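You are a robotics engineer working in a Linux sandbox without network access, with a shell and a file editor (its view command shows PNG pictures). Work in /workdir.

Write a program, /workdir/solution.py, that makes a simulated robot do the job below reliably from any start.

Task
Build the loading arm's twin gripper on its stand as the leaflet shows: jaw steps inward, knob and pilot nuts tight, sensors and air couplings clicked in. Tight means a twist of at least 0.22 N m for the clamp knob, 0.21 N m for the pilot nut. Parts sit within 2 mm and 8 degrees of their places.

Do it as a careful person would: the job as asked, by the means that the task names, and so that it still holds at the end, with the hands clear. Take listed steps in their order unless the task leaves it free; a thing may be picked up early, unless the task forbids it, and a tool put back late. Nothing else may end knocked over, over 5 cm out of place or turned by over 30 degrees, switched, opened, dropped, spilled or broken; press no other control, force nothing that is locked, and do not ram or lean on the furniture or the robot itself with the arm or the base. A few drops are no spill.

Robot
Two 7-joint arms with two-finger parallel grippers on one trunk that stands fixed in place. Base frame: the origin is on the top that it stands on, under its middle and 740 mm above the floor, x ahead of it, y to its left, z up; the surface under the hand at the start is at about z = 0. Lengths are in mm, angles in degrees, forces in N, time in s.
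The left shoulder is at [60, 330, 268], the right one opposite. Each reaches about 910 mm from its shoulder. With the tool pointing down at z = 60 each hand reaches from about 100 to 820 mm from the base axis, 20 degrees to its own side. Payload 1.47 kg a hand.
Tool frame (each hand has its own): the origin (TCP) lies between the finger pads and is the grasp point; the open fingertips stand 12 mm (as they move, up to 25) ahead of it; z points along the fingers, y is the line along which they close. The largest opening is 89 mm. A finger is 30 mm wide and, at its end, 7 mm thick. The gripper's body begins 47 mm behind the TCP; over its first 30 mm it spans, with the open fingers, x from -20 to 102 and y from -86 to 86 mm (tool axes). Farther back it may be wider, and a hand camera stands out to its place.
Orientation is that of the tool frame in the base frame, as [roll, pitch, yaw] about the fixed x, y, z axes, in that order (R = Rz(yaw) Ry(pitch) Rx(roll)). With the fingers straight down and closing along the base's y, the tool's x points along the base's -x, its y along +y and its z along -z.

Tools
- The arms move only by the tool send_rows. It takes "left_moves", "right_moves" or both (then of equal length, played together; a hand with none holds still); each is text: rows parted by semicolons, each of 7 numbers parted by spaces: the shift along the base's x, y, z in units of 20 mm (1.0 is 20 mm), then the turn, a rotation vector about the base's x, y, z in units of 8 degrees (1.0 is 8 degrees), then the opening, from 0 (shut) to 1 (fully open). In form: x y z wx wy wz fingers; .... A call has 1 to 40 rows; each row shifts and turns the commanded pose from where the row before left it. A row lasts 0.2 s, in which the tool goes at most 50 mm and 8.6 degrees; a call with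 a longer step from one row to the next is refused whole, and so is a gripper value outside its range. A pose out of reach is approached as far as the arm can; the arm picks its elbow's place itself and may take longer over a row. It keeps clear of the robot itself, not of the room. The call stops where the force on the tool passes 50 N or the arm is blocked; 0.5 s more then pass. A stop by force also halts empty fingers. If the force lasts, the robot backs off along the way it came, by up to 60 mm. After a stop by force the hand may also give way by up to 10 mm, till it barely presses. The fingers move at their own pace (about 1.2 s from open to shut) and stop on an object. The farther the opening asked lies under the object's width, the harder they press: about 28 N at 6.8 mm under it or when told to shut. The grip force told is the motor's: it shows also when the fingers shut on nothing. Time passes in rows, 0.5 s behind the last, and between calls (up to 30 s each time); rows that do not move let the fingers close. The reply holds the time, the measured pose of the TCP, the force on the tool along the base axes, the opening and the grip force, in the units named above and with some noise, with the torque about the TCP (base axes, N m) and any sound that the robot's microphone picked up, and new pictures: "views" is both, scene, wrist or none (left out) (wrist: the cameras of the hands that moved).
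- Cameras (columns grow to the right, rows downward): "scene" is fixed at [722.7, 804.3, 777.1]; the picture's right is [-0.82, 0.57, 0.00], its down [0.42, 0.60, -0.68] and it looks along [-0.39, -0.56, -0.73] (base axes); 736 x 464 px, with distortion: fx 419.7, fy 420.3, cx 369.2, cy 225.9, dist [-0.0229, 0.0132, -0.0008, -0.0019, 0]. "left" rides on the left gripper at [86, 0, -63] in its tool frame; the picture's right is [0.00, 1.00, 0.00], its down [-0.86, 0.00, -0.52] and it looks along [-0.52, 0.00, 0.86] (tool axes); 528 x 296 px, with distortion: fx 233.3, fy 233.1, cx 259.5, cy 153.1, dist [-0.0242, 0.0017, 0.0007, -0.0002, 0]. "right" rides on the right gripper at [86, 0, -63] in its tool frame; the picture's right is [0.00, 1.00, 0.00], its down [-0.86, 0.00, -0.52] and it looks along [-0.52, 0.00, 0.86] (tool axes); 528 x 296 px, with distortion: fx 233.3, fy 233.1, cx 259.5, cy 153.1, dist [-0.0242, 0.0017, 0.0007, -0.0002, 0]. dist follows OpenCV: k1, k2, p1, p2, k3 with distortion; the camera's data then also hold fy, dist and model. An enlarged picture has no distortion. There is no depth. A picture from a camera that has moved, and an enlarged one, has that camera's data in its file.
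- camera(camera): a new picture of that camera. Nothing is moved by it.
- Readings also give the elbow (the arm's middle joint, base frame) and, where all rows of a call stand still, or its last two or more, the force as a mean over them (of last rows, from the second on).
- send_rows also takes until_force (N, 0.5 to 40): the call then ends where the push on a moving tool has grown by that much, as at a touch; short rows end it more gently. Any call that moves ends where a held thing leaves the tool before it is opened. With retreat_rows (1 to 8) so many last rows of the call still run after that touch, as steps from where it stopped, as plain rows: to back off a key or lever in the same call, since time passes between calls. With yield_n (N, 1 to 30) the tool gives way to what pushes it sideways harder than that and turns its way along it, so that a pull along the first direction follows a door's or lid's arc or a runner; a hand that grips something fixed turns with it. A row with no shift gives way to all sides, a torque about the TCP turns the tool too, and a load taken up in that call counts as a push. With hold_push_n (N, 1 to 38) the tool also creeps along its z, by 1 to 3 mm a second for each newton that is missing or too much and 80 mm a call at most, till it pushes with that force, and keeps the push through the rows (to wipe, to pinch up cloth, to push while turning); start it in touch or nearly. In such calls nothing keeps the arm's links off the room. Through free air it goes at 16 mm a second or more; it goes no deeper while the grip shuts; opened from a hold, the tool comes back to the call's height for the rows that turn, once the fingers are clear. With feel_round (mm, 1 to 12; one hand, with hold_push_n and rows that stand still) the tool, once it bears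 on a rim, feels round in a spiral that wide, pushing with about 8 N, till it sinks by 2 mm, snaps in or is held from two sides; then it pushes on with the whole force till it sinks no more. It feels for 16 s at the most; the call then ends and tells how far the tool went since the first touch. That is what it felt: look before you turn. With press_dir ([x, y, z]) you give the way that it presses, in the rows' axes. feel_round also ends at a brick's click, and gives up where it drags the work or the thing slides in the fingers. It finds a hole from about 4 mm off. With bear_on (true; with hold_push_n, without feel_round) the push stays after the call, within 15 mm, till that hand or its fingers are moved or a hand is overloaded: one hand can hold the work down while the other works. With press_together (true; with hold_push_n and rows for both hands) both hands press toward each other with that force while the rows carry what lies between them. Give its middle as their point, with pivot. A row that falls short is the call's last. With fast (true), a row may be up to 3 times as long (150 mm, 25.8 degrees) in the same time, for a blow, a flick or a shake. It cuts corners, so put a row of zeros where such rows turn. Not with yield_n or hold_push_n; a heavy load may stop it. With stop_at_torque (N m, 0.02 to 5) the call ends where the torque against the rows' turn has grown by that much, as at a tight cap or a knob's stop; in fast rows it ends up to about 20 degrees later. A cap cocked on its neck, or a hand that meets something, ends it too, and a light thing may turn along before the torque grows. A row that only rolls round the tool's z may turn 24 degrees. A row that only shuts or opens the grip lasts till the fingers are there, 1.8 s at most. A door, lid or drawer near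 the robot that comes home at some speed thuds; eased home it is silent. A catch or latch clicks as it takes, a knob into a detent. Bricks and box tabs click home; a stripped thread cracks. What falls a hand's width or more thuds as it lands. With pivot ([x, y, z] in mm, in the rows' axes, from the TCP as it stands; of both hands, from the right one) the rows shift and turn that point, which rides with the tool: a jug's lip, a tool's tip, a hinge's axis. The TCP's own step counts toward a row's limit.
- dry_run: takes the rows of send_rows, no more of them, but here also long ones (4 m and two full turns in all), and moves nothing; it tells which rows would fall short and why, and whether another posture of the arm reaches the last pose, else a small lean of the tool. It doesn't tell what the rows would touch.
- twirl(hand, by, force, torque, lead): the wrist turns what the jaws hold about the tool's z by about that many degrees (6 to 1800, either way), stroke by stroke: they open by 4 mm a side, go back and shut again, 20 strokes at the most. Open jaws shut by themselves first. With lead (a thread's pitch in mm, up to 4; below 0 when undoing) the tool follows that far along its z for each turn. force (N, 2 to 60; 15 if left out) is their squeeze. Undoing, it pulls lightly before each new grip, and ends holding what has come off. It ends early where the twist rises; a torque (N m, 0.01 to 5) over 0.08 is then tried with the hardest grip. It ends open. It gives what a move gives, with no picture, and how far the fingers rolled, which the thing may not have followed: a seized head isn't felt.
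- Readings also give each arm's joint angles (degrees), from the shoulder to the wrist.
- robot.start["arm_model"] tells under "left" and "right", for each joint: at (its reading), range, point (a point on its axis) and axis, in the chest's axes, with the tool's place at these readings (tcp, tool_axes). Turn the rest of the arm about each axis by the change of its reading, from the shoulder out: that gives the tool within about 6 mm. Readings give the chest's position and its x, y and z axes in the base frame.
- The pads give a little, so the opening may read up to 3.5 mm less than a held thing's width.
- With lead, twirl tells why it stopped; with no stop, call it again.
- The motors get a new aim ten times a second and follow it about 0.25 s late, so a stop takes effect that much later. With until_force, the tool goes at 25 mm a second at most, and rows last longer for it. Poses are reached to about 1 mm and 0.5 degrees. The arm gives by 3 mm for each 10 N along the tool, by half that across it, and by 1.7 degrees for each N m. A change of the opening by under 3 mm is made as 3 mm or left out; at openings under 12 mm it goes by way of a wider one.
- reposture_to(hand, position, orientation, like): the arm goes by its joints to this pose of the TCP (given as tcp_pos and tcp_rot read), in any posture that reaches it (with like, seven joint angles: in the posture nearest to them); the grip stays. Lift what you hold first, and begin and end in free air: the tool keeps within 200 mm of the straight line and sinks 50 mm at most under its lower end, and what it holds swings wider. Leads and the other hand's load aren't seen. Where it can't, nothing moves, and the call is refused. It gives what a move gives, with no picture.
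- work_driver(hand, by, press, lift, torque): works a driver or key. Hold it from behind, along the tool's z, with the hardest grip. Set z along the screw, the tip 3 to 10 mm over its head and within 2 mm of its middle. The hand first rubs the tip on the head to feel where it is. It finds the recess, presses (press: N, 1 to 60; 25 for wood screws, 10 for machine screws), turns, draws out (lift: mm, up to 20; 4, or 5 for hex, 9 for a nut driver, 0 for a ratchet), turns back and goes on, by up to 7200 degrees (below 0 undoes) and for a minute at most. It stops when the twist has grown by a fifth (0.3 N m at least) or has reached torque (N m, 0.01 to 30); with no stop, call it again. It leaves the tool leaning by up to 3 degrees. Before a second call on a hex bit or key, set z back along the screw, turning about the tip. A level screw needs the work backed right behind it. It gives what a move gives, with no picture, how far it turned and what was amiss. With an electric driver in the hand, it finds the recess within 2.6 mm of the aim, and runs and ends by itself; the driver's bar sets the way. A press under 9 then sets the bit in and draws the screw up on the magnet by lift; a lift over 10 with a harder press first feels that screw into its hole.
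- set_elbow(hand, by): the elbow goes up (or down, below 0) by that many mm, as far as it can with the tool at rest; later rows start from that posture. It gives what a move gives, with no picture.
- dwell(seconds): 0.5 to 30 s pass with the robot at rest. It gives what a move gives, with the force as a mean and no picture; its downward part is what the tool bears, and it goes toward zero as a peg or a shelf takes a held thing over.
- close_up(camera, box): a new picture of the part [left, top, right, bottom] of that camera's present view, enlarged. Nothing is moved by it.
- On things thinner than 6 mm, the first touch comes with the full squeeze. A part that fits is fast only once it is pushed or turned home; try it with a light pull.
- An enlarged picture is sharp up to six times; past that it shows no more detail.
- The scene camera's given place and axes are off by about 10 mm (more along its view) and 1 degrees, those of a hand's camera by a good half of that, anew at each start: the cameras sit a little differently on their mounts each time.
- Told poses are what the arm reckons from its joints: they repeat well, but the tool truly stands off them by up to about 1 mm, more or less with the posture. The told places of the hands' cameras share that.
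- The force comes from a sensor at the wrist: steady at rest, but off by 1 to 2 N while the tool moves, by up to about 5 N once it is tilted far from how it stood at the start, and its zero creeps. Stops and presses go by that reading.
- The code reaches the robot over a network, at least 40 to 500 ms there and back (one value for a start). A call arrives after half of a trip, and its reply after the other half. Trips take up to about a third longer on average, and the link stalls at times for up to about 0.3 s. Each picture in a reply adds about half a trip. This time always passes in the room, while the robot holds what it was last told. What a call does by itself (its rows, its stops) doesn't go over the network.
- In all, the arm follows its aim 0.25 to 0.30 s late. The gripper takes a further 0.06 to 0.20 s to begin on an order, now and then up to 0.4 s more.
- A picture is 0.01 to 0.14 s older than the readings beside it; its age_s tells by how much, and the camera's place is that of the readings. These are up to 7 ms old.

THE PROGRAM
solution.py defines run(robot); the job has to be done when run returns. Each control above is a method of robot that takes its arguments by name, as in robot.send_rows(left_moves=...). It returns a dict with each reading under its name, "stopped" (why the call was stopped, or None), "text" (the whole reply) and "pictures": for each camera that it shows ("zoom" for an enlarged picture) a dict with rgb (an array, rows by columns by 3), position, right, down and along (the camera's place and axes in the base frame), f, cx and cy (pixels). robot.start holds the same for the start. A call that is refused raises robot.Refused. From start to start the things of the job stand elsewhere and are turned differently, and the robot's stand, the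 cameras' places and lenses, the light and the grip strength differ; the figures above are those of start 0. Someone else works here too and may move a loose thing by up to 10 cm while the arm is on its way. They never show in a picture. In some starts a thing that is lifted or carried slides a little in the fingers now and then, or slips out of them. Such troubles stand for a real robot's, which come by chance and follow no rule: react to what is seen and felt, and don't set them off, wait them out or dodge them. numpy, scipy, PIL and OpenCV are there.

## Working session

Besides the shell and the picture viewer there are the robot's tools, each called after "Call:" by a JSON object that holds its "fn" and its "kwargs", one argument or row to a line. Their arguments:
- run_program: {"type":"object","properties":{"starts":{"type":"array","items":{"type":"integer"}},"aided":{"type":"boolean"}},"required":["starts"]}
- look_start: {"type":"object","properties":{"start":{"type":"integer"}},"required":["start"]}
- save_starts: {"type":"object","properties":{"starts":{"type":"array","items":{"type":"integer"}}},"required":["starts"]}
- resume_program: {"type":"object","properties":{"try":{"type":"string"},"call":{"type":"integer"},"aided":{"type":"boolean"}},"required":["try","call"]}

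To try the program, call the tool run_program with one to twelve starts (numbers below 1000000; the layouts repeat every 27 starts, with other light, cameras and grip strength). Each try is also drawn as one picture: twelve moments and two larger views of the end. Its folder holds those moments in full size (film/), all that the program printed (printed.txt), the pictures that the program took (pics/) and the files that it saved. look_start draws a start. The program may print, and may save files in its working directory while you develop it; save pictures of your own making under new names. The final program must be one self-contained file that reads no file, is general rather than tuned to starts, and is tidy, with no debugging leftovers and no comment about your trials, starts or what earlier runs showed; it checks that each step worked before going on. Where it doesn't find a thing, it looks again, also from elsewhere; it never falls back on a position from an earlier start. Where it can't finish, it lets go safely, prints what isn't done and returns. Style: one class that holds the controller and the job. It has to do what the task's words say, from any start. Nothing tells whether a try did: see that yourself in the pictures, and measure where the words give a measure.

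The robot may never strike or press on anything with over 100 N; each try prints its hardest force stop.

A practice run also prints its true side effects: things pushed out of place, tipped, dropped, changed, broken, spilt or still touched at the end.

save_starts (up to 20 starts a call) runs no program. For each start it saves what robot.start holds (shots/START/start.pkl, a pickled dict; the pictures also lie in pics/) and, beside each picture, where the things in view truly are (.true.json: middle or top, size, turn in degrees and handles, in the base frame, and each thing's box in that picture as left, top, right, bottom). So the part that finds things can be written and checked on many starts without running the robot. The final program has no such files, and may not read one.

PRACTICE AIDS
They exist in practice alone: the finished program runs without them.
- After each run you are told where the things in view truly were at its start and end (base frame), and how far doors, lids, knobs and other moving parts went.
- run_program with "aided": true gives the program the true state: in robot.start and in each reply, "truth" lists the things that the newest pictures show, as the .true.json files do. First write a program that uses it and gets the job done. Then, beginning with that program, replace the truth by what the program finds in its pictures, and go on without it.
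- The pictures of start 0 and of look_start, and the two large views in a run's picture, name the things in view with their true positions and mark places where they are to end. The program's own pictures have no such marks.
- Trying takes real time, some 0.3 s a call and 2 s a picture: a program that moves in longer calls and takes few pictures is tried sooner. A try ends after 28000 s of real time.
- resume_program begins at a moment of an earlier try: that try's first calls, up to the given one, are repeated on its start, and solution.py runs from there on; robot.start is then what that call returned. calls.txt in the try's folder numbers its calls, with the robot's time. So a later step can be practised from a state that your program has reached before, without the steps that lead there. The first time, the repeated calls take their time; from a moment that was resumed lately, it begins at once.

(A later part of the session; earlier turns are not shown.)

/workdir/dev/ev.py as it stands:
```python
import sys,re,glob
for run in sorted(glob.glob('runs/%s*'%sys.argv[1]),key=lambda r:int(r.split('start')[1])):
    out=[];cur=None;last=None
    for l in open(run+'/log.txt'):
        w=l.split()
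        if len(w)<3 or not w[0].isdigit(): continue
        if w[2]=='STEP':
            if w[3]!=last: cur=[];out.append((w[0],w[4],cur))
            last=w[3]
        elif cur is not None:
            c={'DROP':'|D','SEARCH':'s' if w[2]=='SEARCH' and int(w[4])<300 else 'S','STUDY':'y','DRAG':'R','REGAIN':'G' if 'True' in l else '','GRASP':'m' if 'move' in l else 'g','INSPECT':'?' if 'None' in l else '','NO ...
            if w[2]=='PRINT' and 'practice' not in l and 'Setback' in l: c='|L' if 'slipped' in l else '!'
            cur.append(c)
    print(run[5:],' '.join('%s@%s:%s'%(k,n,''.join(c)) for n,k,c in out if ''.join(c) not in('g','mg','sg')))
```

```bash
cd /workdir; ./py dev/ev.py 020; cat src/m_controller.py | sed -n 1,480p
```

```text
020_start54 knob@87:smg jaw@201:g!g coupling@477:nnmg coupling@528:Cnnnnmg
020_start57 knob@94:smg body@172:m|Lsym|Lsymg jaw@309:g|Lsnnyg jaw@416:nmg nut@520:nyg
020_start58 
020_start59 nut@407:nnnnnnCmg!snyg coupling@541:g!g
020_start61 knob@102:smg piston@198:g|Lsyg!|Lsyg piston@296:m|Lsymmg jaw@375:g|Lsyg jaw@481:g|Lsyg nut@583:nnyyg!syg|Lsnnyg
020_start65 sensor@570:Cmg
020_start66 nut@391:Syg
020_start68 piston@187:g|Lsyg|Lsyg jaw@294:g!|Lsyg jaw@407:g!syg jaw@460:mg|Lsnnymg jaw@554:Cmg cover@616:g|Lsyg nut@686:ynyg coupling@767:Snnnymg sensor@905:m!snnym|Lsnnnymg
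020_start69 knob@95:sg|Lsymmg body@230:m|Lsymg cover@445:yg cover@475:g|Lsyg nut@525:nynyg|Lsyg coupling@626:nymg!|Lsygnnnn!g!!snyyymg!g|LsyyCmg sensor@1002:?snnyRsymg
020_start70 knob@96:smg coupling@416:g!g
020_start71 nut@354:yg
020_start72 knob@95:snnnnmg jaw@290:?s?s?sg jaw@361:g!g!?s?s?s?s?s?sg!g nut@655:SyyyCnSyg sensor@903:mg|Lsnnyg sensor@975:m|Lsnnyg
# ---------------------------------------------------------------- the controller and the job

BIG_THINGS = {'bar': 'blue', 'rack': 'white', 'rest': 'wood'}
TWIST = 0.3                 # N m, with a margin over what counts as tight
THREAD_TOP = 11.8           # how far over its seat a nut or knob is let go, just clear of its thread
LEAD = 1.5                  # mm a turn
FEWEST_TURNS = 3.5          # a thread that is tight sooner is crossed
CLEAR_FIT = 0.55            # the share of a model's edges that leaves no doubt about a part
ARM_GIVE = 0.15             # mm for each newton across the tool


class Setback(Exception):
    """A step did not go as planned."""


class GripperBuilder:
    """Drives the two arms and builds the twin gripper."""

    def __init__(self, robot):
        self.robot = robot
        self.readings = dict(robot.start)
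        self.start_pictures = robot.start['pictures']
        self.aim = {hand: self.tool(hand) for hand in HANDS}    # the commanded poses
        self.arrivals = dict.fromkeys(HANDS, 1)                 # how many readings each aim rests on
        self.opening = dict.fromkeys(HANDS, FULL_OPENING)
        self.mounts = {}                                        # the cameras' measured places on the tools
        self.bench = self.stand = self.leaflet = None
        self.main, self.side = HANDS                            # the assembling and the helping hand
        self.hand = self.main                                   # the hand that is at work
        self.things = []                                        # what lies on the bench
        self.built = []                                         # the steps that are done
        self.held = None
        self.slipped_at = None                                  # where a part has just left the fingers
        self.lost = []                                          # places round which something has to be sought
        self.searches = []                                      # the searches of the bench that a step has left
        self.shunned = []                                       # hands and tool poses that have failed
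        self.random = np.random.default_rng(0)

    # ------------------------------------------------------------ moving

    def call(self, control, **arguments):
        try:
            reply = getattr(self.robot, control)(**arguments)
        except self.robot.Refused as refusal:
            raise Setback(f'{control} was refused: {refusal}') from refusal
        self.readings.update(reply)
        return reply

    def tool(self, hand=None):
        hand = hand or self.hand
        return frame(*self.readings[f'{hand}_tcp_pos'], *self.readings[f'{hand}_tcp_rot'])

    def width(self):
        return self.readings[f'{self.hand}_width']

    def force(self):
        return np.array(self.readings[f'{self.hand}_contact_force'])

    def joints(self):
        return self.readings[f'{self.hand}_joint angles']

    def reset_aim(self):
        self.aim[self.hand], self.arrivals[self.hand] = self.tool(), 0

    def follow(self, poses, opening=None, **options):
        """Takes the tool through poses that lie a row apart; tells whether it got to the last."""
        hand = self.hand
        if opening is not None:
            self.opening[hand] = opening
        for first in range(0, len(poses), 40):
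            batch = poses[first:first + 40]
            moves = {f'{hand}_moves': rows(self.aim[hand], batch, self.opening[hand])}
            stopped = self.call('send_rows', views='none', **moves, **options)['stopped']
            shift, angle = gap(self.tool(), batch[-1])
            arrived = not stopped and shift < 5 and angle < 3
            if arrived and not options:
                self.arrivals[hand] += 1
                self.aim[hand] = blend(batch[-1], self.tool(), 1 / min(self.arrivals[hand], 4))
            elif arrived and 'hold_push_n' not in options:
                self.aim[hand] = batch[-1]
            else:
                self.reset_aim()
            self.check_hold()
            if not arrived:
                return False
        return True

    def go(self, goal, stride=40.0, **options):
        return self.follow(line(self.aim[self.hand], goal, stride), **options)

    def rise(self, height):
        """Lifts the tool straight up, gently at first."""
        start = self.aim[self.hand]
        return self.follow([raised(start, min(height, h)) for h in (4, 12, *np.arange(28, height + 16, 16))])

    def set_fingers(self, opening):
        self.follow([self.aim[self.hand]], opening)

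    def check_hold(self):
        if self.held and self.width() < max(self.held['width'] - 5, self.held['width'] / 2):
            self.lose(self.held['kind'], 'slipped out of the fingers')

    def lose(self, kind, how):
        self.held, self.slipped_at = None, self.tool()[:3, 3]
        self.lost.append(self.slipped_at)
        raise Setback(f'the {kind} {how}')

    def assembly(self):
        """The solids of the stand and of what is built on it, in the stand's frame."""
        return MODELS['stand'] + [dict(solid, pose=seat @ solid['pose'])
                                  for kind, seat in self.built for solid in MODELS[kind]]

    def fixtures(self):
        """Bounding shapes of the robot's trunk, the leaflet, the wall and the stand with all on it."""
        return np.vstack([bounds(TRUNK + arm_base('left') + arm_base('right'), frame()), bounds(WALL, self.bench),
                          bounds(EASEL, self.leaflet), bounds(self.assembly() + BOLTS, self.stand)])

    def obstacles(self, hand, but=None):
        """Bounding shapes of all that a hand and its arm must keep clear of."""
        idle = other(hand)
        tool, elbow = self.tool(idle), np.array(self.readings[f'{idle}_elbow'])
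        if idle == self.hand and self.mounts:
            tool = self.resting_poses(idle)[0]
            elbow = posture(idle, tool)[1]
        balls = np.array([(0, 0, -40, 90), (80, 0, -80, 45), (0, 0, -140, 70), (0, 0, -230, 65)], float)
        balls[:, :3] = place(tool, balls[:, :3])
        found = posture(idle, tool)
        balls = np.vstack([balls, arm_balls(idle, elbow, found[2] if found else balls[-1, :3])])
        arm = [post(r, z - r, z + r, 'white', x, y) for x, y, z, r in balls]
        arm.append(post(116, 205, 345, 'white', *SHOULDERS[idle][:2]))
        return np.vstack([bounds(TRUNK + arm, frame()), KEEP_OUT[idle], bounds(WALL, self.bench),
                          bounds(EASEL, self.leaflet), bounds(self.assembly(), self.stand)]
                         + [thing['boxes'] for thing in self.things if thing is not but])

    def load_balls(self, points, opening):
        """The hand and points of the held part, as balls in the tool's frame."""
        load = place(self.held['pose'], points) if self.held else np.zeros((0, 3))
        return np.vstack([hand_balls(round(opening)), np.c_[load, np.zeros(len(load))]])

    def meets_itself(self, poses, opening):
        """Whether the robot would stop on a way to keep clear of its own body."""
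        moves = rows(self.aim[self.hand], poses[::-(len(poses) // 40 + 1)][::-1], min(opening, FULL_OPENING))
        return 'would meet' in self.call('dry_run', **{f'{self.hand}_moves': moves})['text']

    def travel(self, goals, opening=None, onward=()):
        """Takes the hand by a free way to the first goal that it can get to and go on from; tells whether it did."""
        hand, start = self.hand, self.aim[self.hand]
        bar_known = self.built or self.known('bar') or self.held
        unseen = bounds([block(-2000, 2000, -2000, 2000, -50, 47 if bar_known else 110, 'white')], frame())
        boxes = np.vstack([self.obstacles(hand), unseen])

        def fingers_can_move(pose):
            return (opening is None or abs(opening - self.width()) < 3
                    or clearance(hand, pose, swept_balls(self.width(), opening), boxes) > 3)

        early = fingers_can_move(start)
        on_the_way = opening if opening and early else self.width()
        balls = self.load_balls(self.held and part_points(self.held['kind']), on_the_way)
        for goal in (goal for goal in goals if early or fingers_can_move(goal)):
            ways = itertools.islice(routes(hand, self.aim[hand], self.joints()[6], goal, balls, boxes), 0, 12, 4)
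            poses = next((way for way in ways if not self.meets_itself([*way, *onward], on_the_way)), None)
            if poses:
                if early and not all(map(fingers_can_move, poses[:9])):
                    self.set_fingers(opening)
                if self.take_way(poses, opening if early else None):
                    if not early:
                        self.set_fingers(opening)
                    return True
        return False

    def take_way(self, poses, opening):
        """Follows a long way, at half the pace with a load, and keeps the elbow up where the arm's model has it."""
        for piece in np.array_split(poses, len(poses) // 18 + 1):
            if self.held:
                piece = [pose for a, b in zip([self.aim[self.hand], *piece], piece) for pose in (blend(a, b, 0.5), b)]
            self.arrivals[self.hand] = 0
            arrived = self.follow(list(piece), opening)
            if abs(self.joints()[2]) > 25:
                self.call('set_elbow', hand=self.hand, by=250)
                self.reset_aim()
            if not arrived:
                return False
        return True

    def unwind(self, height, lean):
        """Turns the hand's camera away from its own arm, which leaves the wrist free both ways."""
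        bearing, radius = arm_terms(self.hand, self.tool(), 0)[:2]
        goal = arm_pose(self.hand, [bearing, np.clip(radius, 260 + 3 * lean, 450), height, 0, -lean, 0])
        angles = Rotation.from_matrix(goal[:3, :3]).as_euler('xyz', degrees=True)
        self.call('reposture_to', hand=self.hand, position=goal[:3, 3].tolist(), orientation=angles.tolist(),
                  like=posture(self.hand, goal)[0].tolist())
        self.reset_aim()

    def resting_poses(self, hand):
        """Poses that fold an arm up high; first those away from the other arm, the stand and the wall."""
        def merit(pose):
            wall = min(420 - place(inverse(self.bench), pose[:3, 3])[1], 130)
            return 10 * wall + gap(pose, self.bench)[0] + np.linalg.norm(pose[:3, 3] - SHOULDERS[other(hand)])

        return sorted((arm_pose(hand, [bearing, 380, 740, 0, -70, 0]) for bearing in range(-90, 91, 15)),
                      key=merit, reverse=True)

    def park(self):
        if not self.travel(self.resting_poses(self.hand)):
            raise Setback(f'the {self.hand} arm finds no way to rest')

    def use(self, hand):
        """Gets the other arm out of the way and a hand ready to work."""
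        if hand != self.hand:
            self.park()
            self.hand = hand
        if hand not in self.mounts:
            self.calibrate()

    # ------------------------------------------------------------ looking

    def look(self, point=None, zoom=1.0, middle=None):
        """An enlarged picture from the hand's camera, about a point or a pixel."""
        wide, mount = self.start_pictures[self.hand], self.mounts.get(self.hand, CAMERA_MOUNT)
        size = np.array(wide['rgb'].shape[1::-1], float)
        if point is not None:
            local = place(inverse(self.tool() @ mount), point)
            middle = [wide['cx'], wide['cy']] + wide['f'] * local[:2] / max(local[2], 1)
        corner = np.clip((size / 2 if middle is None else middle) - size / zoom / 2, 0, size - size / zoom)
        box = np.r_[corner, corner + size / zoom].tolist()
        picture = self.call('close_up', camera=self.hand, box=box)['pictures']['zoom']
        tool, opening = self.tool(), self.width()
        fingers = bounds(finger_solids(opening) + knuckle_solids(opening), tool)
        return dict(view_of(picture, tool @ mount, fingers), tool=tool, opening=opening)

    def find_stand(self):
        """Finds the stand roughly, shifting the arms till it shows; the leaflet stands on its far side."""
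        pictures = [self.start_pictures[camera] for camera in ('scene', *HANDS)]
        for height, lean, least in ((345, 0, 0.7), (460, 25, 0.7), (520, 40, 0.7), (400, 10, 0.55), (345, 0, 0.3)):
            for self.hand in HANDS:
                self.unwind(height, lean)
            for view in (view_of(picture, camera_pose(picture), NOTHING) for picture in pictures):
                for pose in rough_poses([view], 'stand', 'green', least=least):
                    self.stand = self.bench = pose
                    self.leaflet = pose @ frame(y=190)
                    self.main, self.side = sorted(HANDS, key=lambda hand: place(inverse(pose), SHOULDERS[hand])[1])
                    self.hand = self.side
                    return
            pictures = [self.call('camera', camera=camera)['pictures'][camera] for camera in ('scene', *HANDS)]
        raise Setback('the stand is not in sight')

    def calibrate(self):
        """Measures the camera's place on the hand, and the stand's, from views of the fingers and the stand."""
        outward = heading(self.stand[:3, 3] - SHOULDERS[self.hand])
        fingers, sights = [], []
        for along, yaw, lean in ((0, 0, 15), (-60, -70, 0), (60, -135, -10), (60, 70, 25), (-60, 135, 5)):
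            point = place(self.stand, [along, 0, 20])
            if self.travel([vantage(point, outward + yaw * less, lean + more, distance) for less, more, distance
                            in ((1, 0, 230), (1, -lean, 240), (0.8, -lean, 260), (0.5, 20, 260))], FULL_OPENING):
                fingers.append(self.look(zoom=1.7, middle=(260, 235)))
                sights.append(self.look())
        if not sights:
            raise Setback(f'the {self.hand} hand cannot get over the stand')
        mount = pose_of(np.median([rough_mount(view)[:3, 3] for view in fingers], axis=0), CAMERA_MOUNT[:3, :3])
        views = [dict(view, pose=view['tool'] @ mount) for view in sights]
        stand = big_thing(views, 'stand', lies_about('stand', self.stand), 45)
        if not stand:
            raise Setback('the stand does not look as expected')
        mount, stand, share = calibrated(mount, fingers, sights, stand['pose'])
        if share < 0.3:
            raise Setback(f'the {self.hand} camera cannot be measured')
        self.mounts[self.hand] = mount
        if self.hand == self.main:
            self.stand = stand
            self.bench = min((stand, stand @ frame(yaw=180)), key=lambda pose: gap(pose, self.bench)[1])

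    def find_leaflet(self):
        """Measures where the leaflet stands, which the arms must keep clear of."""
        middle, facing = place(self.bench, [0, 260, 110]), heading(self.bench[:, 1])
        for turned in (150, -150, 180, 120, -120, 90, -90):
            if self.travel([vantage(middle, facing + turned, lean, 400) for lean in (-20, -10, 0)], FULL_OPENING):
                view = self.look()
                rough = leaflet_in(with_evidence(view, middle), self.bench)
                pose, share = fit_pose([view], LEAFLET, rough, [6, 6, 0, 0, 0, 2], [6, 4, 4, 3, 2, 2])
                if share > 0.36:
                    self.leaflet = pose
                    return
        raise Setback('the leaflet is not in sight')

    def on_bench(self, points):
        along, across, _ = place(inverse(self.bench), points).T
        return (along > -600) & (along < 720) & (across > -330) & (across < 440)

    def bench_points(self, spacing):
        """Points all over the free part of the bench."""
        points = place(self.bench, list(itertools.product(
            np.arange(-560, 681, spacing), np.arange(-300, 401, spacing), [10])))
        return points[(distances(self.fixtures(), points).min(0) > 15) & (points[:, 0] > -60)]

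    def known(self, *kinds):
        return [thing for thing in self.things if thing['kind'] in kinds]

    def to_fit(self):
        """The kinds of the parts that are still to be fitted, in their order."""
        return [kind for kind, _ in STEPS[len(self.built):]]

    def short_of_parts(self, kind):
        return sum(thing['sure'] for thing in self.known(kind)) < self.to_fit().count(kind)

    def forget(self, things):
        self.things = [thing for thing in self.things if not any(thing is gone for gone in things)]

    def blockers(self):
        return np.vstack([self.fixtures()] + [thing['boxes'] for thing in self.known(*BIG_THINGS)])

    def certainties(self):
        """Bounding shapes of all that is known for sure."""
        return np.vstack([self.fixtures()] + [thing['boxes'] for thing in self.things if thing['sure']])

    def take_in_big_things(self, views):
        for kind, colour in BIG_THINGS.items():
            if not self.known(kind) and not (kind == 'bar' and self.built):
                for pose in rough_poses(views, kind, colour, self.blockers()):
                    found = [big_thing(views, kind, lies_about(kind, pose), 18, self.blockers())]
                    if kind == 'bar' and not (found[0] and found[0]['edges'] > 0.65):
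                        found.append(fallen_bar(views, pose, self.blockers()))
                    if any(found):
                        self.things.append(max(filter(None, found), key=lambda thing: thing['edges']))
                        break

    def take_in(self, view, shown=0.8):
        """Brings the list of loose parts up to date with a view, where it shows them as well as any before."""
        boxes, eye = self.blockers(), view['pose'][:3, 3]
        stale = [thing for thing in self.known(*COUNTS)
                 if shown_share(view, thing['kind'], thing['pose'], boxes) > shown
                 and np.linalg.norm(thing['pose'][:3, 3] - eye) < max(250, 1.1 * thing['range'])]
        self.forget(stale)
        fresh = [dict(thing, sure=not self.built and lies_as_usual(thing['kind'], thing['pose']))
                 for thing in parts_in(view, self.to_fit(), boxes, self.known(*COUNTS), self.on_bench)
                 if thing['shown'] > 0.75]
        self.things += fresh
        for old in stale:
            rivals = [thing for thing in fresh if overlaps(old, thing['boxes']) or overlaps(thing, old['boxes'])]
            if old['studied'] or not rivals:
                again = examined([view], old['kind'], slid(view, old['kind'], old['pose'], 5, True)[1], boxes)
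                if convincing(again, expected=True) and all(1.35 * again['evidence'] > rival['evidence']
                                                            for rival in rivals):
                    self.forget(rivals)
                    self.things.append(dict(again, sure=old['sure'], studied=old['studied']))
                elif not rivals and old['studied'] and colour_match(view, old['kind'], old['pose']) > 0.2:
                    self.things.append(old)
            for rival in rivals:
                alike = old['studied'] or abs(tilt(rival['pose']) - tilt(old['pose'])) < 10
                if rival['kind'] == old['kind'] and alike:
                    rival.update(sure=old['sure'] or rival['sure'], studied=old['studied'])
        for kind in COUNTS:
            if not self.short_of_parts(kind):
                self.forget([thing for thing in self.known(kind) if not thing['sure']])

    def probe(self, views, kind):
        """Notes unexplained patches of a missing part's colour, which may show it leaning or lying on something."""
        boxes = self.certainties()
        views = [without(with_evidence(view, boxes=boxes), kind, boxes, self.on_bench) for view in views]
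        guesses = [part_round(views, kind, point, boxes) or thing_at(kind, frame(*point - MIDDLES[kind]))
                   for point in itertools.islice(strange_points(views, boxes), 6)]
        for guess in sorted(guesses, key=lambda thing: -thing['edges'])[:3]:
            if all(np.linalg.norm(middle_of(guess) - middle_of(thing)) > 30 for thing in self.known(kind)):
                self.things.append(guess)

    def search(self, points, farthest=560, stops=9):
        """Looks over points of the bench from as few poses as will show them, and takes in what it sees."""
        hand, boxes = self.hand, self.obstacles(self.hand)
        ring = ((260, 280, 0, 0), (260, 280, 25, 0), (400, 280, 18, 0), (520, 260, 18, 0), (620, 260, 30, 0),
                (700, 280, 45, 0), (300, 260, 10, 90), (300, 260, 10, -90))
        poses = [arm_pose(hand, [bearing + self.random.uniform(-8, 8), radius, height, 0, -lean, roll])
                 for bearing in range(-140, 141, 20) for radius, height, lean, roll in ring]
        poses += [vantage(point, heading(point - SHOULDERS[hand]) + self.random.uniform(-130, 130),
                          self.random.uniform(-5, 20), self.random.uniform(0.6, 0.8) * farthest)
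                  for point in self.random.choice(points, 60)]
        poses = [pose for pose in poses if clearance(hand, pose, hand_balls(FULL_OPENING), boxes) > 25]
        covers = np.array([in_sight(pose, points, farthest, boxes) for pose in poses]).reshape(-1, len(points))
        views = []
        while len(views) < 2 * stops and len(poses) and covers.sum(1).max() > len(points) / 120:
            best = np.argmax(covers.sum(1) / [1200 + gap(pose, self.aim[hand])[0] for pose in poses])
            if self.travel([poses[best]], FULL_OPENING):
                covers &= ~covers[best]
                views += [self.look(zoom=1.5, middle=corner) for corner in ((0, 0), (1000, 0))]
            covers[best] = False
        self.take_in_big_things(views)
        for view in views:
            self.take_in(with_evidence(view, boxes=boxes))
        kind = self.to_fit()[0]
        if kind in COUNTS and sum(thing['sure'] or thing['edges'] > CLEAR_FIT
                                  for thing in self.known(kind)) < self.to_fit().count(kind):
            self.probe(views, kind)

    def search_round(self, point):
        """Searches the bench and the stand round a point."""
        points = np.array([(point[0] + x, point[1] + y, 10)
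                           for x, y in itertools.product(range(-150, 151, 25), repeat=2) if np.hypot(x, y) <= 150])
        boxes = self.fixtures()
        for _ in range(10):
            points[distances(boxes, points).min(0) < 5, 2] += 10
        self.search(points[points[:, 2] < 110], 400, 3)

    def views_round(self, point):
        """Close views of a point from up to three sides, by the hand at work if it has room there."""
        for hand in (self.hand, other(self.hand), self.hand):
            boxes = self.obstacles(hand)
            poses = [vantage(point, heading(point - SHOULDERS[hand]) + yaw, lean, distance) for yaw, lean, distance
                     in itertools.product(range(-150, 151, 30), (-15, 0, 20, 45), (175, 230, 310))]
            poses = [pose for pose in poses if clearance(hand, pose, hand_balls(FULL_OPENING), boxes) > 12]
            if len(poses) > 8:
                break
        self.use(hand)
        sights = np.array([(pose @ CAMERA_MOUNT)[:3, 3] - point for pose in poses]).reshape(-1, 3)
        outline, boxes, views = point + 9 * np.vstack([np.eye(3), -np.eye(2, 3)]), self.certainties(), []
        merit = np.array([-np.linalg.norm(sight) / 4 - 80 * hidden_by(boxes, outline, point + sight).mean()
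                          for sight in sights])
        for _ in range(min(len(poses), 7)):
            best = np.argmax(merit - [gap(pose, self.aim[hand])[1] / 20 for pose in poses])
            if len(views) < 3 and self.travel([poses[best]], FULL_OPENING):
                views.append(self.look(point, np.linalg.norm(sights[best]) / 85))
                merit -= 60 * np.exp(-(np.linalg.norm(unit(sights) - unit(sights[best]), axis=1) / 0.5) ** 2)
            merit[best] = -np.inf
        return views

    def study(self, thing):
        """Looks at a doubtful part from several sides, and puts in its place what is found there in any attitude."""
        kind, middle, boxes = thing['kind'], middle_of(thing), self.certainties()
        views = [without(with_evidence(view, middle, boxes), kind, boxes, self.on_bench)
                 for view in self.views_round(middle)]
        points = [middle] + [point for point in itertools.islice(strange_points(views, boxes), 3)
                             if 8 < np.linalg.norm(point - middle) < 60]
        fits = [fit for fit in (part_round(views, kind, point, boxes) for point in points) if fit]
        self.forget([thing])
        if fits or thing['edges'] > CLEAR_FIT:
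            found = max(fits or [thing], key=lambda fit: fit['evidence'])
            self.forget([near for near in self.known(*COUNTS) if overlaps(near, found['boxes'])])
            self.things.append(dict(found, sure=True, studied=True))

    def inspect(self, thing):
        """Looks closely at a thing and its neighbours; returns it as it lies now, or None if that is in doubt."""
        kind, middle = thing['kind'], middle_of(thing)
        view = self.look(middle, 1.0 if kind == 'bar' else 1.9)
        if kind == 'bar':
            self.forget([thing])
            self.things += filter(None, [big_thing([view], kind, [thing['pose']], 25, self.fixtures())])
        else:
            self.take_in(with_evidence(view, middle, self.blockers()), 0.6)
        thing['sure'] = thing['studied']
        near = [found for found in self.known(kind) if np.linalg.norm(middle_of(found) - middle) < 12]
        if not near:
            self.lost.append(middle)
        return next((found for found in near if found['sure']), None)

    # ------------------------------------------------------------ planning

    def bias(self, hand, eager=True):
        """A cost for a stance close to one that has failed and, if eager, for one far from where the hand is."""
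        def cost(tool):
            shift, angle = gap(raised(tool, STANDOFF), self.aim[hand])
            likeness = [gap(tool, failed) for who, failed in self.shunned if who == hand]
            return (eager * (min(shift, 60) / 10 + shift / 100 + min(angle, 30) / 10)
                    + sum(8 + 25 * np.exp(-(turned / 40) ** 2) for away, turned in likeness if away < 40))
        return cost

    def takes(self, hand, thing):
        return stances(hand, thing['kind'], thing['pose'], self.obstacles(hand, thing), STANDOFF, skew=35,
                       bias=self.bias(hand), slants=(0, 0.6, -0.6))

    def seatings(self, kind, seat):
        return stances(self.main, kind, self.stand @ seat, self.obstacles(self.main), ENTRY[kind] + HOVER,
                       SEAT_LEAN.get(kind, 1), 30 if kind == 'bar' else 8, self.bias(self.main, eager=False))

    def free_spots(self, hand, kind):
        """Clear places on the bench that both this hand and the main hand reach well, the best first."""
        points = self.bench_points(30)
        along, across, _ = place(inverse(self.bench), points).T
        room = distances(np.vstack([self.fixtures(), self.obstacles(hand), KEEP_OUT[hand]]), points).min(0)
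        room -= np.abs(CORNERS[kind] - MIDDLES[kind]).max()
        away = {h: np.hypot(*(points - SHOULDERS[h])[:, :2].T) for h in HANDS}
        headroom = distances(self.fixtures(), points + 150 * UP).min(0)
        merit = np.minimum(room, 80) + np.minimum(headroom, 220) / 4 + np.minimum(across + 100, 0) / 4
        merit -= sum(np.maximum(np.abs(away[h] - 430) - 50, 0) for h in {hand, self.main}) / 4
```

```bash
cd /workdir; cat src/m_controller.py | sed -n 480,941p
```

```text
        merit -= sum(np.maximum(np.abs(away[h] - 430) - 50, 0) for h in {hand, self.main}) / 4
        merit[(room < 20) | (across < -220) | (np.abs(along) > 480)] = -np.inf
        spots = []
        while len(spots) < 5 and merit.max() > -np.inf:
            spots.append(points[merit.argmax()] * [1, 1, 0])
            merit[np.linalg.norm(points - spots[-1], axis=1) < 70] = -np.inf
        return spots

    def plan_move(self, hand, thing, seatings=None):
        """A plan to lay a thing down in the clear, from where it gets nearer to its seat if one is given; or None."""
        kind, takes, spots = thing['kind'], self.takes(hand, thing), self.free_spots(hand, thing['kind'])
        boxes, main_boxes = self.obstacles(hand, thing), self.obstacles(self.main, thing)
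        tipped = upset(kind, thing['pose'])

        def onward(goal):
            there = stances(self.main, kind, goal, main_boxes, STANDOFF)
            if lies_as_usual(kind, goal):
                return cheapest(kind, there, seatings)
            if upset(kind, goal) < tipped - 20:
                return dict(cost=60 + upset(kind, goal) / 3)
            better = (plan for way in ways_to_lay(kind, upset(kind, goal) - 20)
                      for plan in moves(self.main, kind, there, way, spots[:3], main_boxes))
            return next((dict(cost=60 + plan['cost']) for plan in better), None)

        for way in ways_to_lay(kind):
            found = itertools.islice(moves(hand, kind, takes, way, spots, boxes), 24)
            plans = (dict(plan, thing=thing, cost=plan['cost'] + further['cost']) for plan in found
                     for further in [onward(plan['goal']) if seatings else dict(cost=0)] if further)
            best = min(itertools.islice(plans, 8), key=lambda plan: plan['cost'], default=None)
            if best:
                return best
        return None

    def plan_for(self, things, seatings):
        """The best plan to take one of some like parts to its seat or, failing that, to a better place; or None."""
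        plans = [dict(plan, hand=self.main, thing=thing, goal=None) for thing in things
                 for plan in [cheapest(thing['kind'], self.takes(self.main, thing), seatings)] if plan]
        for hand, thing in itertools.product((self.hand, other(self.hand)), things):
            if all(plan['cost'] > (90 if plan['goal'] is None else 200) for plan in plans):
                plan = self.plan_move(hand, thing, seatings)
                plans += [dict(plan, cost=plan['cost'] + 20)] if plan else []
        return min(plans, key=lambda plan: plan['cost'], default=None)

    def plan_room(self, things):
        """A plan to move a neighbour away from a part that cannot be taken; or None."""
        nears = [near for thing in things for near in self.known(*COUNTS)
                 if near is not thing and distances(thing['boxes'], middle_of(near)[None]).min() < 65]
        return next(filter(None, (self.plan_move(hand, near) for near in nears
                                  for hand in (self.hand, other(self.hand)))), None)

    def plan_drag(self, things):
        """A plan to drag a part that cannot be taken into the open; or None."""
        return next((plan for thing in things for hand in (self.hand, other(self.hand))
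                     for plan in drags(hand, thing, self.obstacles(hand, thing), self.bias(hand, eager=False))), None)

    def choose(self, kind, seat):
        """A plan for getting a part, first of all one that lies on the stand; while there is none, the hands search."""
        while True:
            doubtful = [thing for thing in self.known(kind) if not thing['sure']]
            if self.lost:
                self.search_round(self.lost.pop())
            elif doubtful and self.short_of_parts(kind):
                self.study(max(doubtful, key=lambda thing: thing['edges']))
            else:
                self.forget(doubtful)
                things, seatings = self.known(kind), self.seatings(kind, seat)
                stand = bounds(self.assembly(), self.stand)
                strays = [thing for thing in things if distances(stand, place(thing['pose'], CORNERS[kind])).min() < 4]
                plan = (self.plan_for(strays, seatings) or self.plan_drag(strays) or self.plan_for(things, seatings)
                        or self.plan_room(things) or self.plan_drag(things))
                if plan:
                    return plan
                if not self.searches:
                    raise Setback(f'no {kind} is found that can be taken')
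                hand, farthest = self.searches.pop(0)
                self.use(hand)
                self.search(self.bench_points(40), farthest)

    # ------------------------------------------------------------ handling

    def approach(self, plan):
        """Brings a hand over a part and suits the plan to how it is seen to lie; returns the plan, or None."""
        self.use(plan['hand'])
        for _ in range(3):
            take, boxes = plan['take'], self.obstacles(self.hand)
            roomy = clearance(self.hand, take['over'], swept_balls(take['opening'], FULL_OPENING), boxes) > 6
            if not any(self.travel([take['over']], opening, [take['tool']])
                       for opening in [FULL_OPENING] * int(roomy) + [take['opening']]):
                self.travel(self.resting_poses(self.hand)[:3])
                break
            thing = self.inspect(plan['thing'])
            if not thing:
                return None
            takes = self.takes(self.hand, thing)[1](plan['grip'])
            if not takes:
                break
            plan = dict(plan, thing=thing, take=takes[0])
            if np.less(gap(takes[0]['over'], self.tool()), (15, 25)).all():
                return plan
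        self.shunned.append((self.hand, plan['take']['tool']))
        return None

    def drag(self, plan):
        """Drags a part into the open under the shut fingertips, and leaves it to be looked for there."""
        take, thing = plan['take'], plan['thing']
        self.use(plan['hand'])
        self.shunned.append((self.hand, take['tool']))
        if self.travel([take['over']], take['opening'], [take['tool']]):
            self.go(blend(take['tool'], take['over'], 0.2), 5, until_force=3)
            self.go(blend(take['tool'], take['over'], -0.1), 1.2, until_force=3)
            start = raised(self.aim[self.hand], -1.5)
            self.follow([start] + line(start, frame(*plan['shift']) @ start, 4), until_force=20)
            self.go(take['over'] @ inverse(take['tool']) @ self.aim[self.hand], 10, until_force=20)
            self.forget([thing])
            self.lost.append(middle_of(thing) + plan['shift'] / 2)

    def fetch(self, kind, seat):
        """Gets a part into the main hand, held so that it can go to its seat; returns the stances there."""
        for _ in range(10):
            plan = self.choose(kind, seat)
            plan = self.drag(plan) if 'shift' in plan else self.approach(plan)
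            if plan:
                self.grasp(plan)
                self.lift_clear((plan['take']['over'] - plan['take']['tool'])[:2, 3] / STANDOFF)
                if plan['goal'] is None:
                    return plan['puts']
                self.put_down([dict(put, goal=plan['goal']) for put in plan['puts'][:4]])
        raise Setback(f'no {kind} can be got')

    def regain(self, kind, seat):
        """Takes hold again of a part that has slipped onto its own seat; returns the stance there, or None."""
        point, self.slipped_at = self.slipped_at, None
        if point is None or self.hand != self.main or np.hypot(*(point - self.stand[:3] @ seat[:, 3])[:2]) > 90:
            return None
        seatings = self.seatings(kind, seat)
        plan = cheapest(kind, seatings, seatings)
        put = plan and plan['take']
        if not put or not self.travel([raised(put['over'], up) for up in (10, 40)], put['opening'], [put['tool']]):
            return None
        height = self.seen_height(kind, seat)
        if height is None:
            return None
        self.grasp(dict(plan, thing=thing_at(kind, self.stand @ raised(seat, height)), goal=None,
                        take=dict(put, tool=raised(put['tool'], height))))
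        self.lost.clear()
        return put

    def grasp(self, plan):
        """Comes down round a part and shuts the fingers on it."""
        thing, tool = plan['thing'], plan['take']['tool']
        kind, grip = thing['kind'], grips(thing['kind'])[plan['grip']]
        over = blend(plan['take']['over'], tool, 0.13)
        self.follow(line(self.aim[self.hand], over) + [over] * 4, plan['take']['opening'])
        self.go(tool, 5, until_force=7)
        around = gap(self.tool(), tool)[0] < 2.5
        if around:
            self.set_fingers(0)
        widths = [grip['width']] if plan['goal'] is None else [hold[2] for hold in HOLDS[kind]]
        if not around or not min(widths) - 4 < self.width() < min(max(widths) + 2.5, plan['take']['opening'] - 2):
            self.shunned.append((self.hand, tool))
            self.lost.append(middle_of(thing))
            thing.update(sure=kind == 'bar', studied=False, edges=0, range=np.inf)
            self.set_fingers(plan['take']['opening'])
            self.go(over, 10, until_force=15)
            raise Setback(f'the fingers do not get round the {kind} as planned')
        self.forget([thing])
        missed = place(inverse(self.tool()), tool[:3, 3]) * [1, 0, 1]
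        self.held = dict(kind=kind, grip=grip, width=self.width(), origin=thing['pose'],
                         pose=frame(*missed) @ inverse(grip['pose']))

    def lift_clear(self, slant):
        """Lifts the held part off its place, drawing it away from whatever stands close to it."""
        start, boxes = self.aim[self.hand], self.obstacles(self.hand)
        balls = self.load_balls(CORNERS[self.held['kind']], self.width())

        def way(shift):
            return [frame(*shift * min(height / 2 - 1, 1) + slant * height, height) @ start
                    for height in (2, 3, 4, 10, 18, 28, 42, 56, 68)]

        def merit(shift):
            rooms = [clearance(self.hand, pose, balls, boxes) for pose in way(shift)[1:]]
            return np.clip(rooms, -2, 3).sum() - np.hypot(*shift) / 8

        shifts = [np.array(polar(length, angle)) for length in (4, 9, 16) for angle in range(0, 360, 45)]
        self.follow(way(max([np.zeros(2)] + shifts, key=merit)))

    def let_go(self, opening, height):
        self.held = None
        self.set_fingers(opening)
        self.rise(height)

    def put_down(self, puts=()):
        """Sets the held part on the bench by the first stance that can be got to; failing all, where it is."""
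        for put in itertools.islice(itertools.chain(puts, self.ways_down()), 10):
            if self.travel([raised(put['over'], 6)], onward=[put['tool']]):
                self.go(raised(put['tool'], 14), 5, until_force=9)
                self.go(raised(put['tool'], -2), 1.2, until_force=4)
                self.things.append(dict(thing_at(self.held['kind'], put['goal']), sure=True))
                self.let_go(put['opening'], STANDOFF)
                return
        self.go(raised(self.aim[self.hand], 10 - self.tool()[2, 3]), 5, until_force=5)
        kind = self.held['kind']
        self.let_go(self.width() + 8, STANDOFF)
        self.lose(kind, 'cannot be set down as planned')

    def ways_down(self):
        """Stances in which the held part, as it sits in the fingers, is put back or laid on the bench."""
        kind, origin, boxes = self.held['kind'], self.held['origin'], self.obstacles(self.hand)
        goals = [origin] if kind == 'bar' or lies_as_usual(kind, origin) and origin[2, 3] < 9.5 else []
        goals += [rested(kind, frame(0, 0, 0, *way, yaw)[:3, :3], spot) for way in RESTING[kind]
                  for spot in self.free_spots(self.hand, kind) for yaw in range(0, period(kind, *way), 30)]
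        grip = dict(self.held['grip'], pose=inverse(self.held['pose']))
        for goal in goals:
            for put in stances(self.hand, kind, goal, boxes, STANDOFF, skew=30, choice=[grip])[1](0)[:2]:
                yield dict(put, goal=goal)

    def see_held(self, view):
        """Measures how the held part sits; returns by how much it has sunk and turned between the pads."""
        kind, pivot = self.held['kind'], frame(z=fingertip(self.width()) - 6)

        def fitted(start, spread):
            def shifted(change):
                return pivot @ nudged(frame(), start + change) @ inverse(pivot) @ self.held['pose']

            sight = view, MODELS[kind], view['fingers'], lambda change: (view['tool'] @ shifted(change), view['pose'])
            change, shares = fit_edges([sight], spread + [2 if kind == 'body' else 0.05], [2.5, 2, 1.5, 1, 1, 0.7])
            return dict(pose=shifted(change), share=shares[0], slide=np.abs(start + change)[[2, 4]],
                        edges=level_edges(view, MODELS[kind], view['tool'] @ shifted(change), view['fingers']))

        kept = dict(fitted(np.zeros(6), [0.4, 0.2, 0.3, 0.05, 0.3]), slide=np.zeros(2))
        moved = max((fitted(np.array([0, 0, sunk, 0, turned, 0]), [0.15 + abs(turned) / 40, 0.2, 2, 0.05, 3])
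                     for sunk in (0, 3.5, 7) for turned in (0, -4, 4, -8, 8, -16, 16, -24, 24, -32, 32)),
                    key=lambda fit: fit['edges'])
        best = moved if moved['edges'] > 1.6 * kept['edges'] + 3 else kept
        self.held['pose'] = best['pose']
        return best['slide'] if best['share'] > 0.27 else np.full(2, np.inf)

    def see_stand(self, view, blockers=NOTHING):
        """The stand's pose as one view shows it, free of the arm's error there."""
        stand, share = fit_pose([view], self.assembly(), self.stand, [1.5, 1.5, 0.7, 0, 0, 0.15],
                                [2.5, 2, 1.5, 1, 1, 0.7], blockers)
        return stand if share > 0.2 and gap(stand, self.stand)[0] < 3 else self.stand

    def line_up(self, seat, puts):
        """Brings the held part to just over its seat; returns the stance in which it will be seated."""
        kind = self.held['kind']
        put = next((put for put in puts[:4] if self.travel([put['over']], onward=[put['tool']])), None)
        if not put:
            raise Setback(f'the {kind} cannot be brought over its seat')
        for _ in range(3):
            part = self.tool() @ self.held['pose']
            spin = min(spins(kind), key=lambda spin: gap(self.stand @ seat @ spin, part)[1])
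            view = self.look((part[:3, 3] + self.stand[:3] @ seat[:, 3]) / 2, 1.0 if kind == 'bar' else 1.4)
            sunk, turned = self.see_held(view)
            stand = self.see_stand(view, bounds(MODELS[kind], view['tool'] @ self.held['pose']))
            tool = stand @ seat @ spin @ inverse(self.held['pose'])
            room = clearance(self.hand, tool, hand_balls(round(self.width()) + 4), self.obstacles(self.hand))
            if (sunk or turned) and (room < 0 or sunk > 3 or turned > SLIDE_LIMIT.get(kind, 4)):
                break
            if turned < 6:
                self.go(raised(tool, ENTRY[kind] + 6), 8)
                return dict(put, tool=tool)
            self.go(raised(tool, ENTRY[kind] + HOVER), 8)
        raise Setback(f'the {kind} has slid in the fingers')

    def short_of(self, tool):
        return self.tool()[2, 3] - tool[2, 3]

    def press(self, force, rows=3, **options):
        self.follow([self.aim[self.hand]] * rows, hold_push_n=force, press_dir=[0, 0, -1], **options)

    def lower(self, tool, force):
        """Lowers the held part over a tool pose till it bears; tells whether it got down to that pose."""
        self.go(raised(tool, -8), 2.5, until_force=force)
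        return abs(self.short_of(tool)) < 2.5

    def slide_home(self, kind, tool):
        """Lowers the held part along its guide, feeling for the way or turning a little where it catches."""
        for twist in (0, 0, *{'bar': (0.4, -0.4, 0.9, -0.9), 'body': (2, -2, 4.5, -4.5)}.get(kind, (0,))):
            aim = nudged(tool, np.r_[np.zeros(5), twist])
            self.go(raised(aim, min(self.short_of(tool) + 3, ENTRY[kind] + 6)), 8)
            if self.lower(aim, 12):
                return
            if not twist:
                self.press(12, feel_round=3)
                if self.lower(pose_of(np.r_[self.tool()[:2, 3], tool[2, 3]], tool[:3, :3]), 14):
                    return
        raise Setback(f'the {kind} does not go home')

    def slot_home(self, kind, tool):
        """Lowers the held jaw into its slot, shifting it across where it lands on the rim and along on the pin."""
        axes, shift = (tool @ self.held['pose'])[:3, :2], np.zeros(2)
        trials = [itertools.cycle(step * np.array([1, -1, 0, 2, -2])) for step in (1.0, 0.75)]
        for _ in range(12):
            aim = frame(*axes @ shift) @ tool
            self.follow([raised(aim, min(self.short_of(tool) + 3, ENTRY[kind] + 5))] * 3)
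            if self.lower(aim, 10):
                return
            if self.short_of(tool) < 0:
                break
            on_rim = int(self.short_of(tool) > 8.7)
            shift[on_rim] = next(trials[on_rim])
        raise Setback(f'the {kind} does not go home')

    def screw_home(self, kind, tool):
        """Sets the held part on its thread and turns it till it is tight; takes it off if it does not get so."""
        self.go(raised(tool, THREAD_TOP), 1.5, until_force=5)
        if self.short_of(tool) > ENTRY[kind] + 2.5:
            raise Setback(f'the {kind} does not meet its thread')
        terms = arm_terms(self.hand, self.aim[self.hand], self.joints()[6])
        self.follow(sweep(self.hand, terms, np.r_[terms[:5], max(terms[5], 75)]))
        held, self.held, turns = self.held, None, 0.0
        for _ in range(6):
            reply = self.twirl(kind, 1800, torque=TWIST, lead=LEAD)
            turns += reply.get('fingers rolled', 0) / 360
            if 'torque asked' in (reply['stopped'] or ''):
                if turns > FEWEST_TURNS:
                    return
                break
            height = max(THREAD_TOP - LEAD * turns, 1)
            self.go(pose_of(raised(tool, height)[:3, 3], self.aim[self.hand][:3, :3]), until_force=6)
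        for _ in range(4):
            self.twirl(kind, -1800, lead=-LEAD)
            if self.width() < held['width'] + 3:
                self.held, self.opening[self.hand] = held, 0
                break
        raise Setback(f'the {kind} does not run down its thread and get tight')

    def twirl(self, kind, by, **options):
        reply = self.call('twirl', hand=self.hand, by=by, force=20, **options)
        self.reset_aim()
        self.opening[self.hand] = self.width()
        if self.width() < 10:
            self.lose(kind, 'has come off its thread')
        return reply

    def push_straight(self, force):
        """Pushes down ever harder, making up for the arm's give to the side; tells whether something snapped in."""
        hand, start, rest, drift, snapped = self.hand, self.tool(), self.force(), np.zeros(3), False
        for _ in range(10):
            moves = rows(frame(), [frame(*-drift[:2], -3.5)] * 4, self.opening[hand])
            reply = self.call('send_rows', views='none', **{f'{hand}_moves': moves})
            load, snapped = self.force() - rest, 'snap' in reply['text']
            if snapped or reply['stopped'] or load[2] > force:
                break
            drift = drift / 2 + self.tool()[:3, 3] - start[:3, 3] - ARM_GIVE * load
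        self.reset_aim()
        return snapped

    def click_home(self, kind, tool):
        """Pushes the held plug into its socket till it snaps in; without a snap, a light pull tries it."""
        self.go(raised(tool, -2), 1.5, until_force=8)
        for _ in range(2):
            if self.short_of(tool) > 7.3:
                self.press(12, feel_round=3)
        if self.short_of(tool) > 7.3:
            raise Setback(f'the {kind} does not find its socket')
        held, self.held = self.held, None
        for _ in range(2):
            if self.push_straight(33):
                return
            self.set_fingers(held['width'] + 6)
            self.go(raised(tool, 5))
            self.set_fingers(0)
        if self.go(raised(self.aim[self.hand], 9), 1, until_force=6):
            self.held = held
            raise Setback(f'the {kind} does not click in')

    def seen_height(self, kind, seat):
        """How far over its seat a part is seen to be; None if it is not seen there."""
        view = self.look(place(self.stand @ seat, MIDDLES[kind]), 1.0 if kind == 'bar' else 1.8)
        stand = self.see_stand(view, bounds(MODELS[kind], self.stand @ seat))
        blockers, fits = np.vstack([bounds(self.assembly(), stand), view['fingers']]), []
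        for height in (0, 3.5, 6.5, 9.5, 13):
            pose, share = fit_pose([view], MODELS[kind], stand @ raised(seat, height), [0.3, 0.3, 0.7, 0.5, 0.5, 1.5],
                                   [2, 1.5, 1, 1, 0.7], blockers)
            merit = share * level_edges(view, MODELS[kind], pose, blockers) * (1 if height else 1.35)
            fits.append((merit, share, height and pose[2, 3] - stand[2] @ seat[:, 3]))
        _, share, height = max(fits)
        pose = stand @ raised(seat, height)
        colour = colour_match(with_evidence(view, pose[:3, 3], self.fixtures()), kind, pose)
        return height if share > 0.4 and colour > 0.1 else None

    def confirm(self, seat, held, put):
        """Makes sure by sight, or else by feel, that a part has stayed on its seat; takes back one that is proud."""
        kind = held['kind']
        height = self.seen_height(kind, seat)
        if height == 0:
            return
        self.go(raised(put['tool'], height or 0), 4, until_force=7)
        self.set_fingers(0)
        if abs(self.width() - held['width']) > 3:
            self.lose(kind, 'is not on its seat')
        self.held = held
        if height or not self.lower(put['tool'], 7):
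            raise Setback(f'the {kind} stands proud of its seat')
        self.let_go(put['opening'], ENTRY[kind] + HOVER + 10)

    def recover(self):
        """Backs out after a setback, and lays down what the hand still holds."""
        if not self.held:
            self.set_fingers(min(max(self.opening[self.hand], self.width() + 8), FULL_OPENING))
        self.rise(max(10, 165 - self.tool()[2, 3]))
        if self.held:
            self.put_down()

    # ------------------------------------------------------------ the job

    def survey(self):
        """Measures the stand, and finds the leaflet and the parts."""
        self.use(self.main)
        self.find_leaflet()
        self.search(self.bench_points(40))

    def fit(self, kind, seat):
        """One step of the leaflet."""
        put = self.regain(kind, seat) or self.line_up(seat, self.fetch(kind, seat))
        held = self.held
        self.shunned.append((self.hand, put['tool']))
        home = (self.screw_home if kind in SCREWS else self.click_home if kind in PLUGS
                else self.slot_home if kind == 'jaw' else self.slide_home)
        home(kind, put['tool'])
        self.let_go(max(put['opening'], self.width()), ENTRY[kind] + HOVER + 10)
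        if kind not in SCREWS + PLUGS:
            self.confirm(seat, held, put)
        self.built.append((kind, seat))
        self.shunned.pop()
        if kind == 'bar':
            self.lost.append(held['origin'][:3, 3])

    def insist(self, step, *arguments):
        """Does a step, backing out and beginning it anew after a setback; tells whether it is done."""
        for attempt in range(10):
            try:
                if attempt:
                    self.recover()
                step(*arguments)
                return True
            except Setback as setback:
                print(f'Setback: {setback}.')
        return False

    def leave(self):
        if self.to_fit():
            self.recover()
        self.park()

    def run(self):
        try:
            if self.insist(self.find_stand) and self.insist(self.survey):
                for kind, seat in STEPS[len(self.built):]:
                    self.searches = [(hand, reach) for reach in (560, 440, 360) for hand in (self.main, self.side)]
                    if not self.insist(self.fit, kind, seat):
                        break
        finally:
            if self.bench is not None:
                self.insist(self.leave)
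            print(f'Not fitted: {", ".join(self.to_fit())}.' if self.to_fit() else 'The twin gripper is built.')


def run(robot):
    GripperBuilder(robot).run()
```

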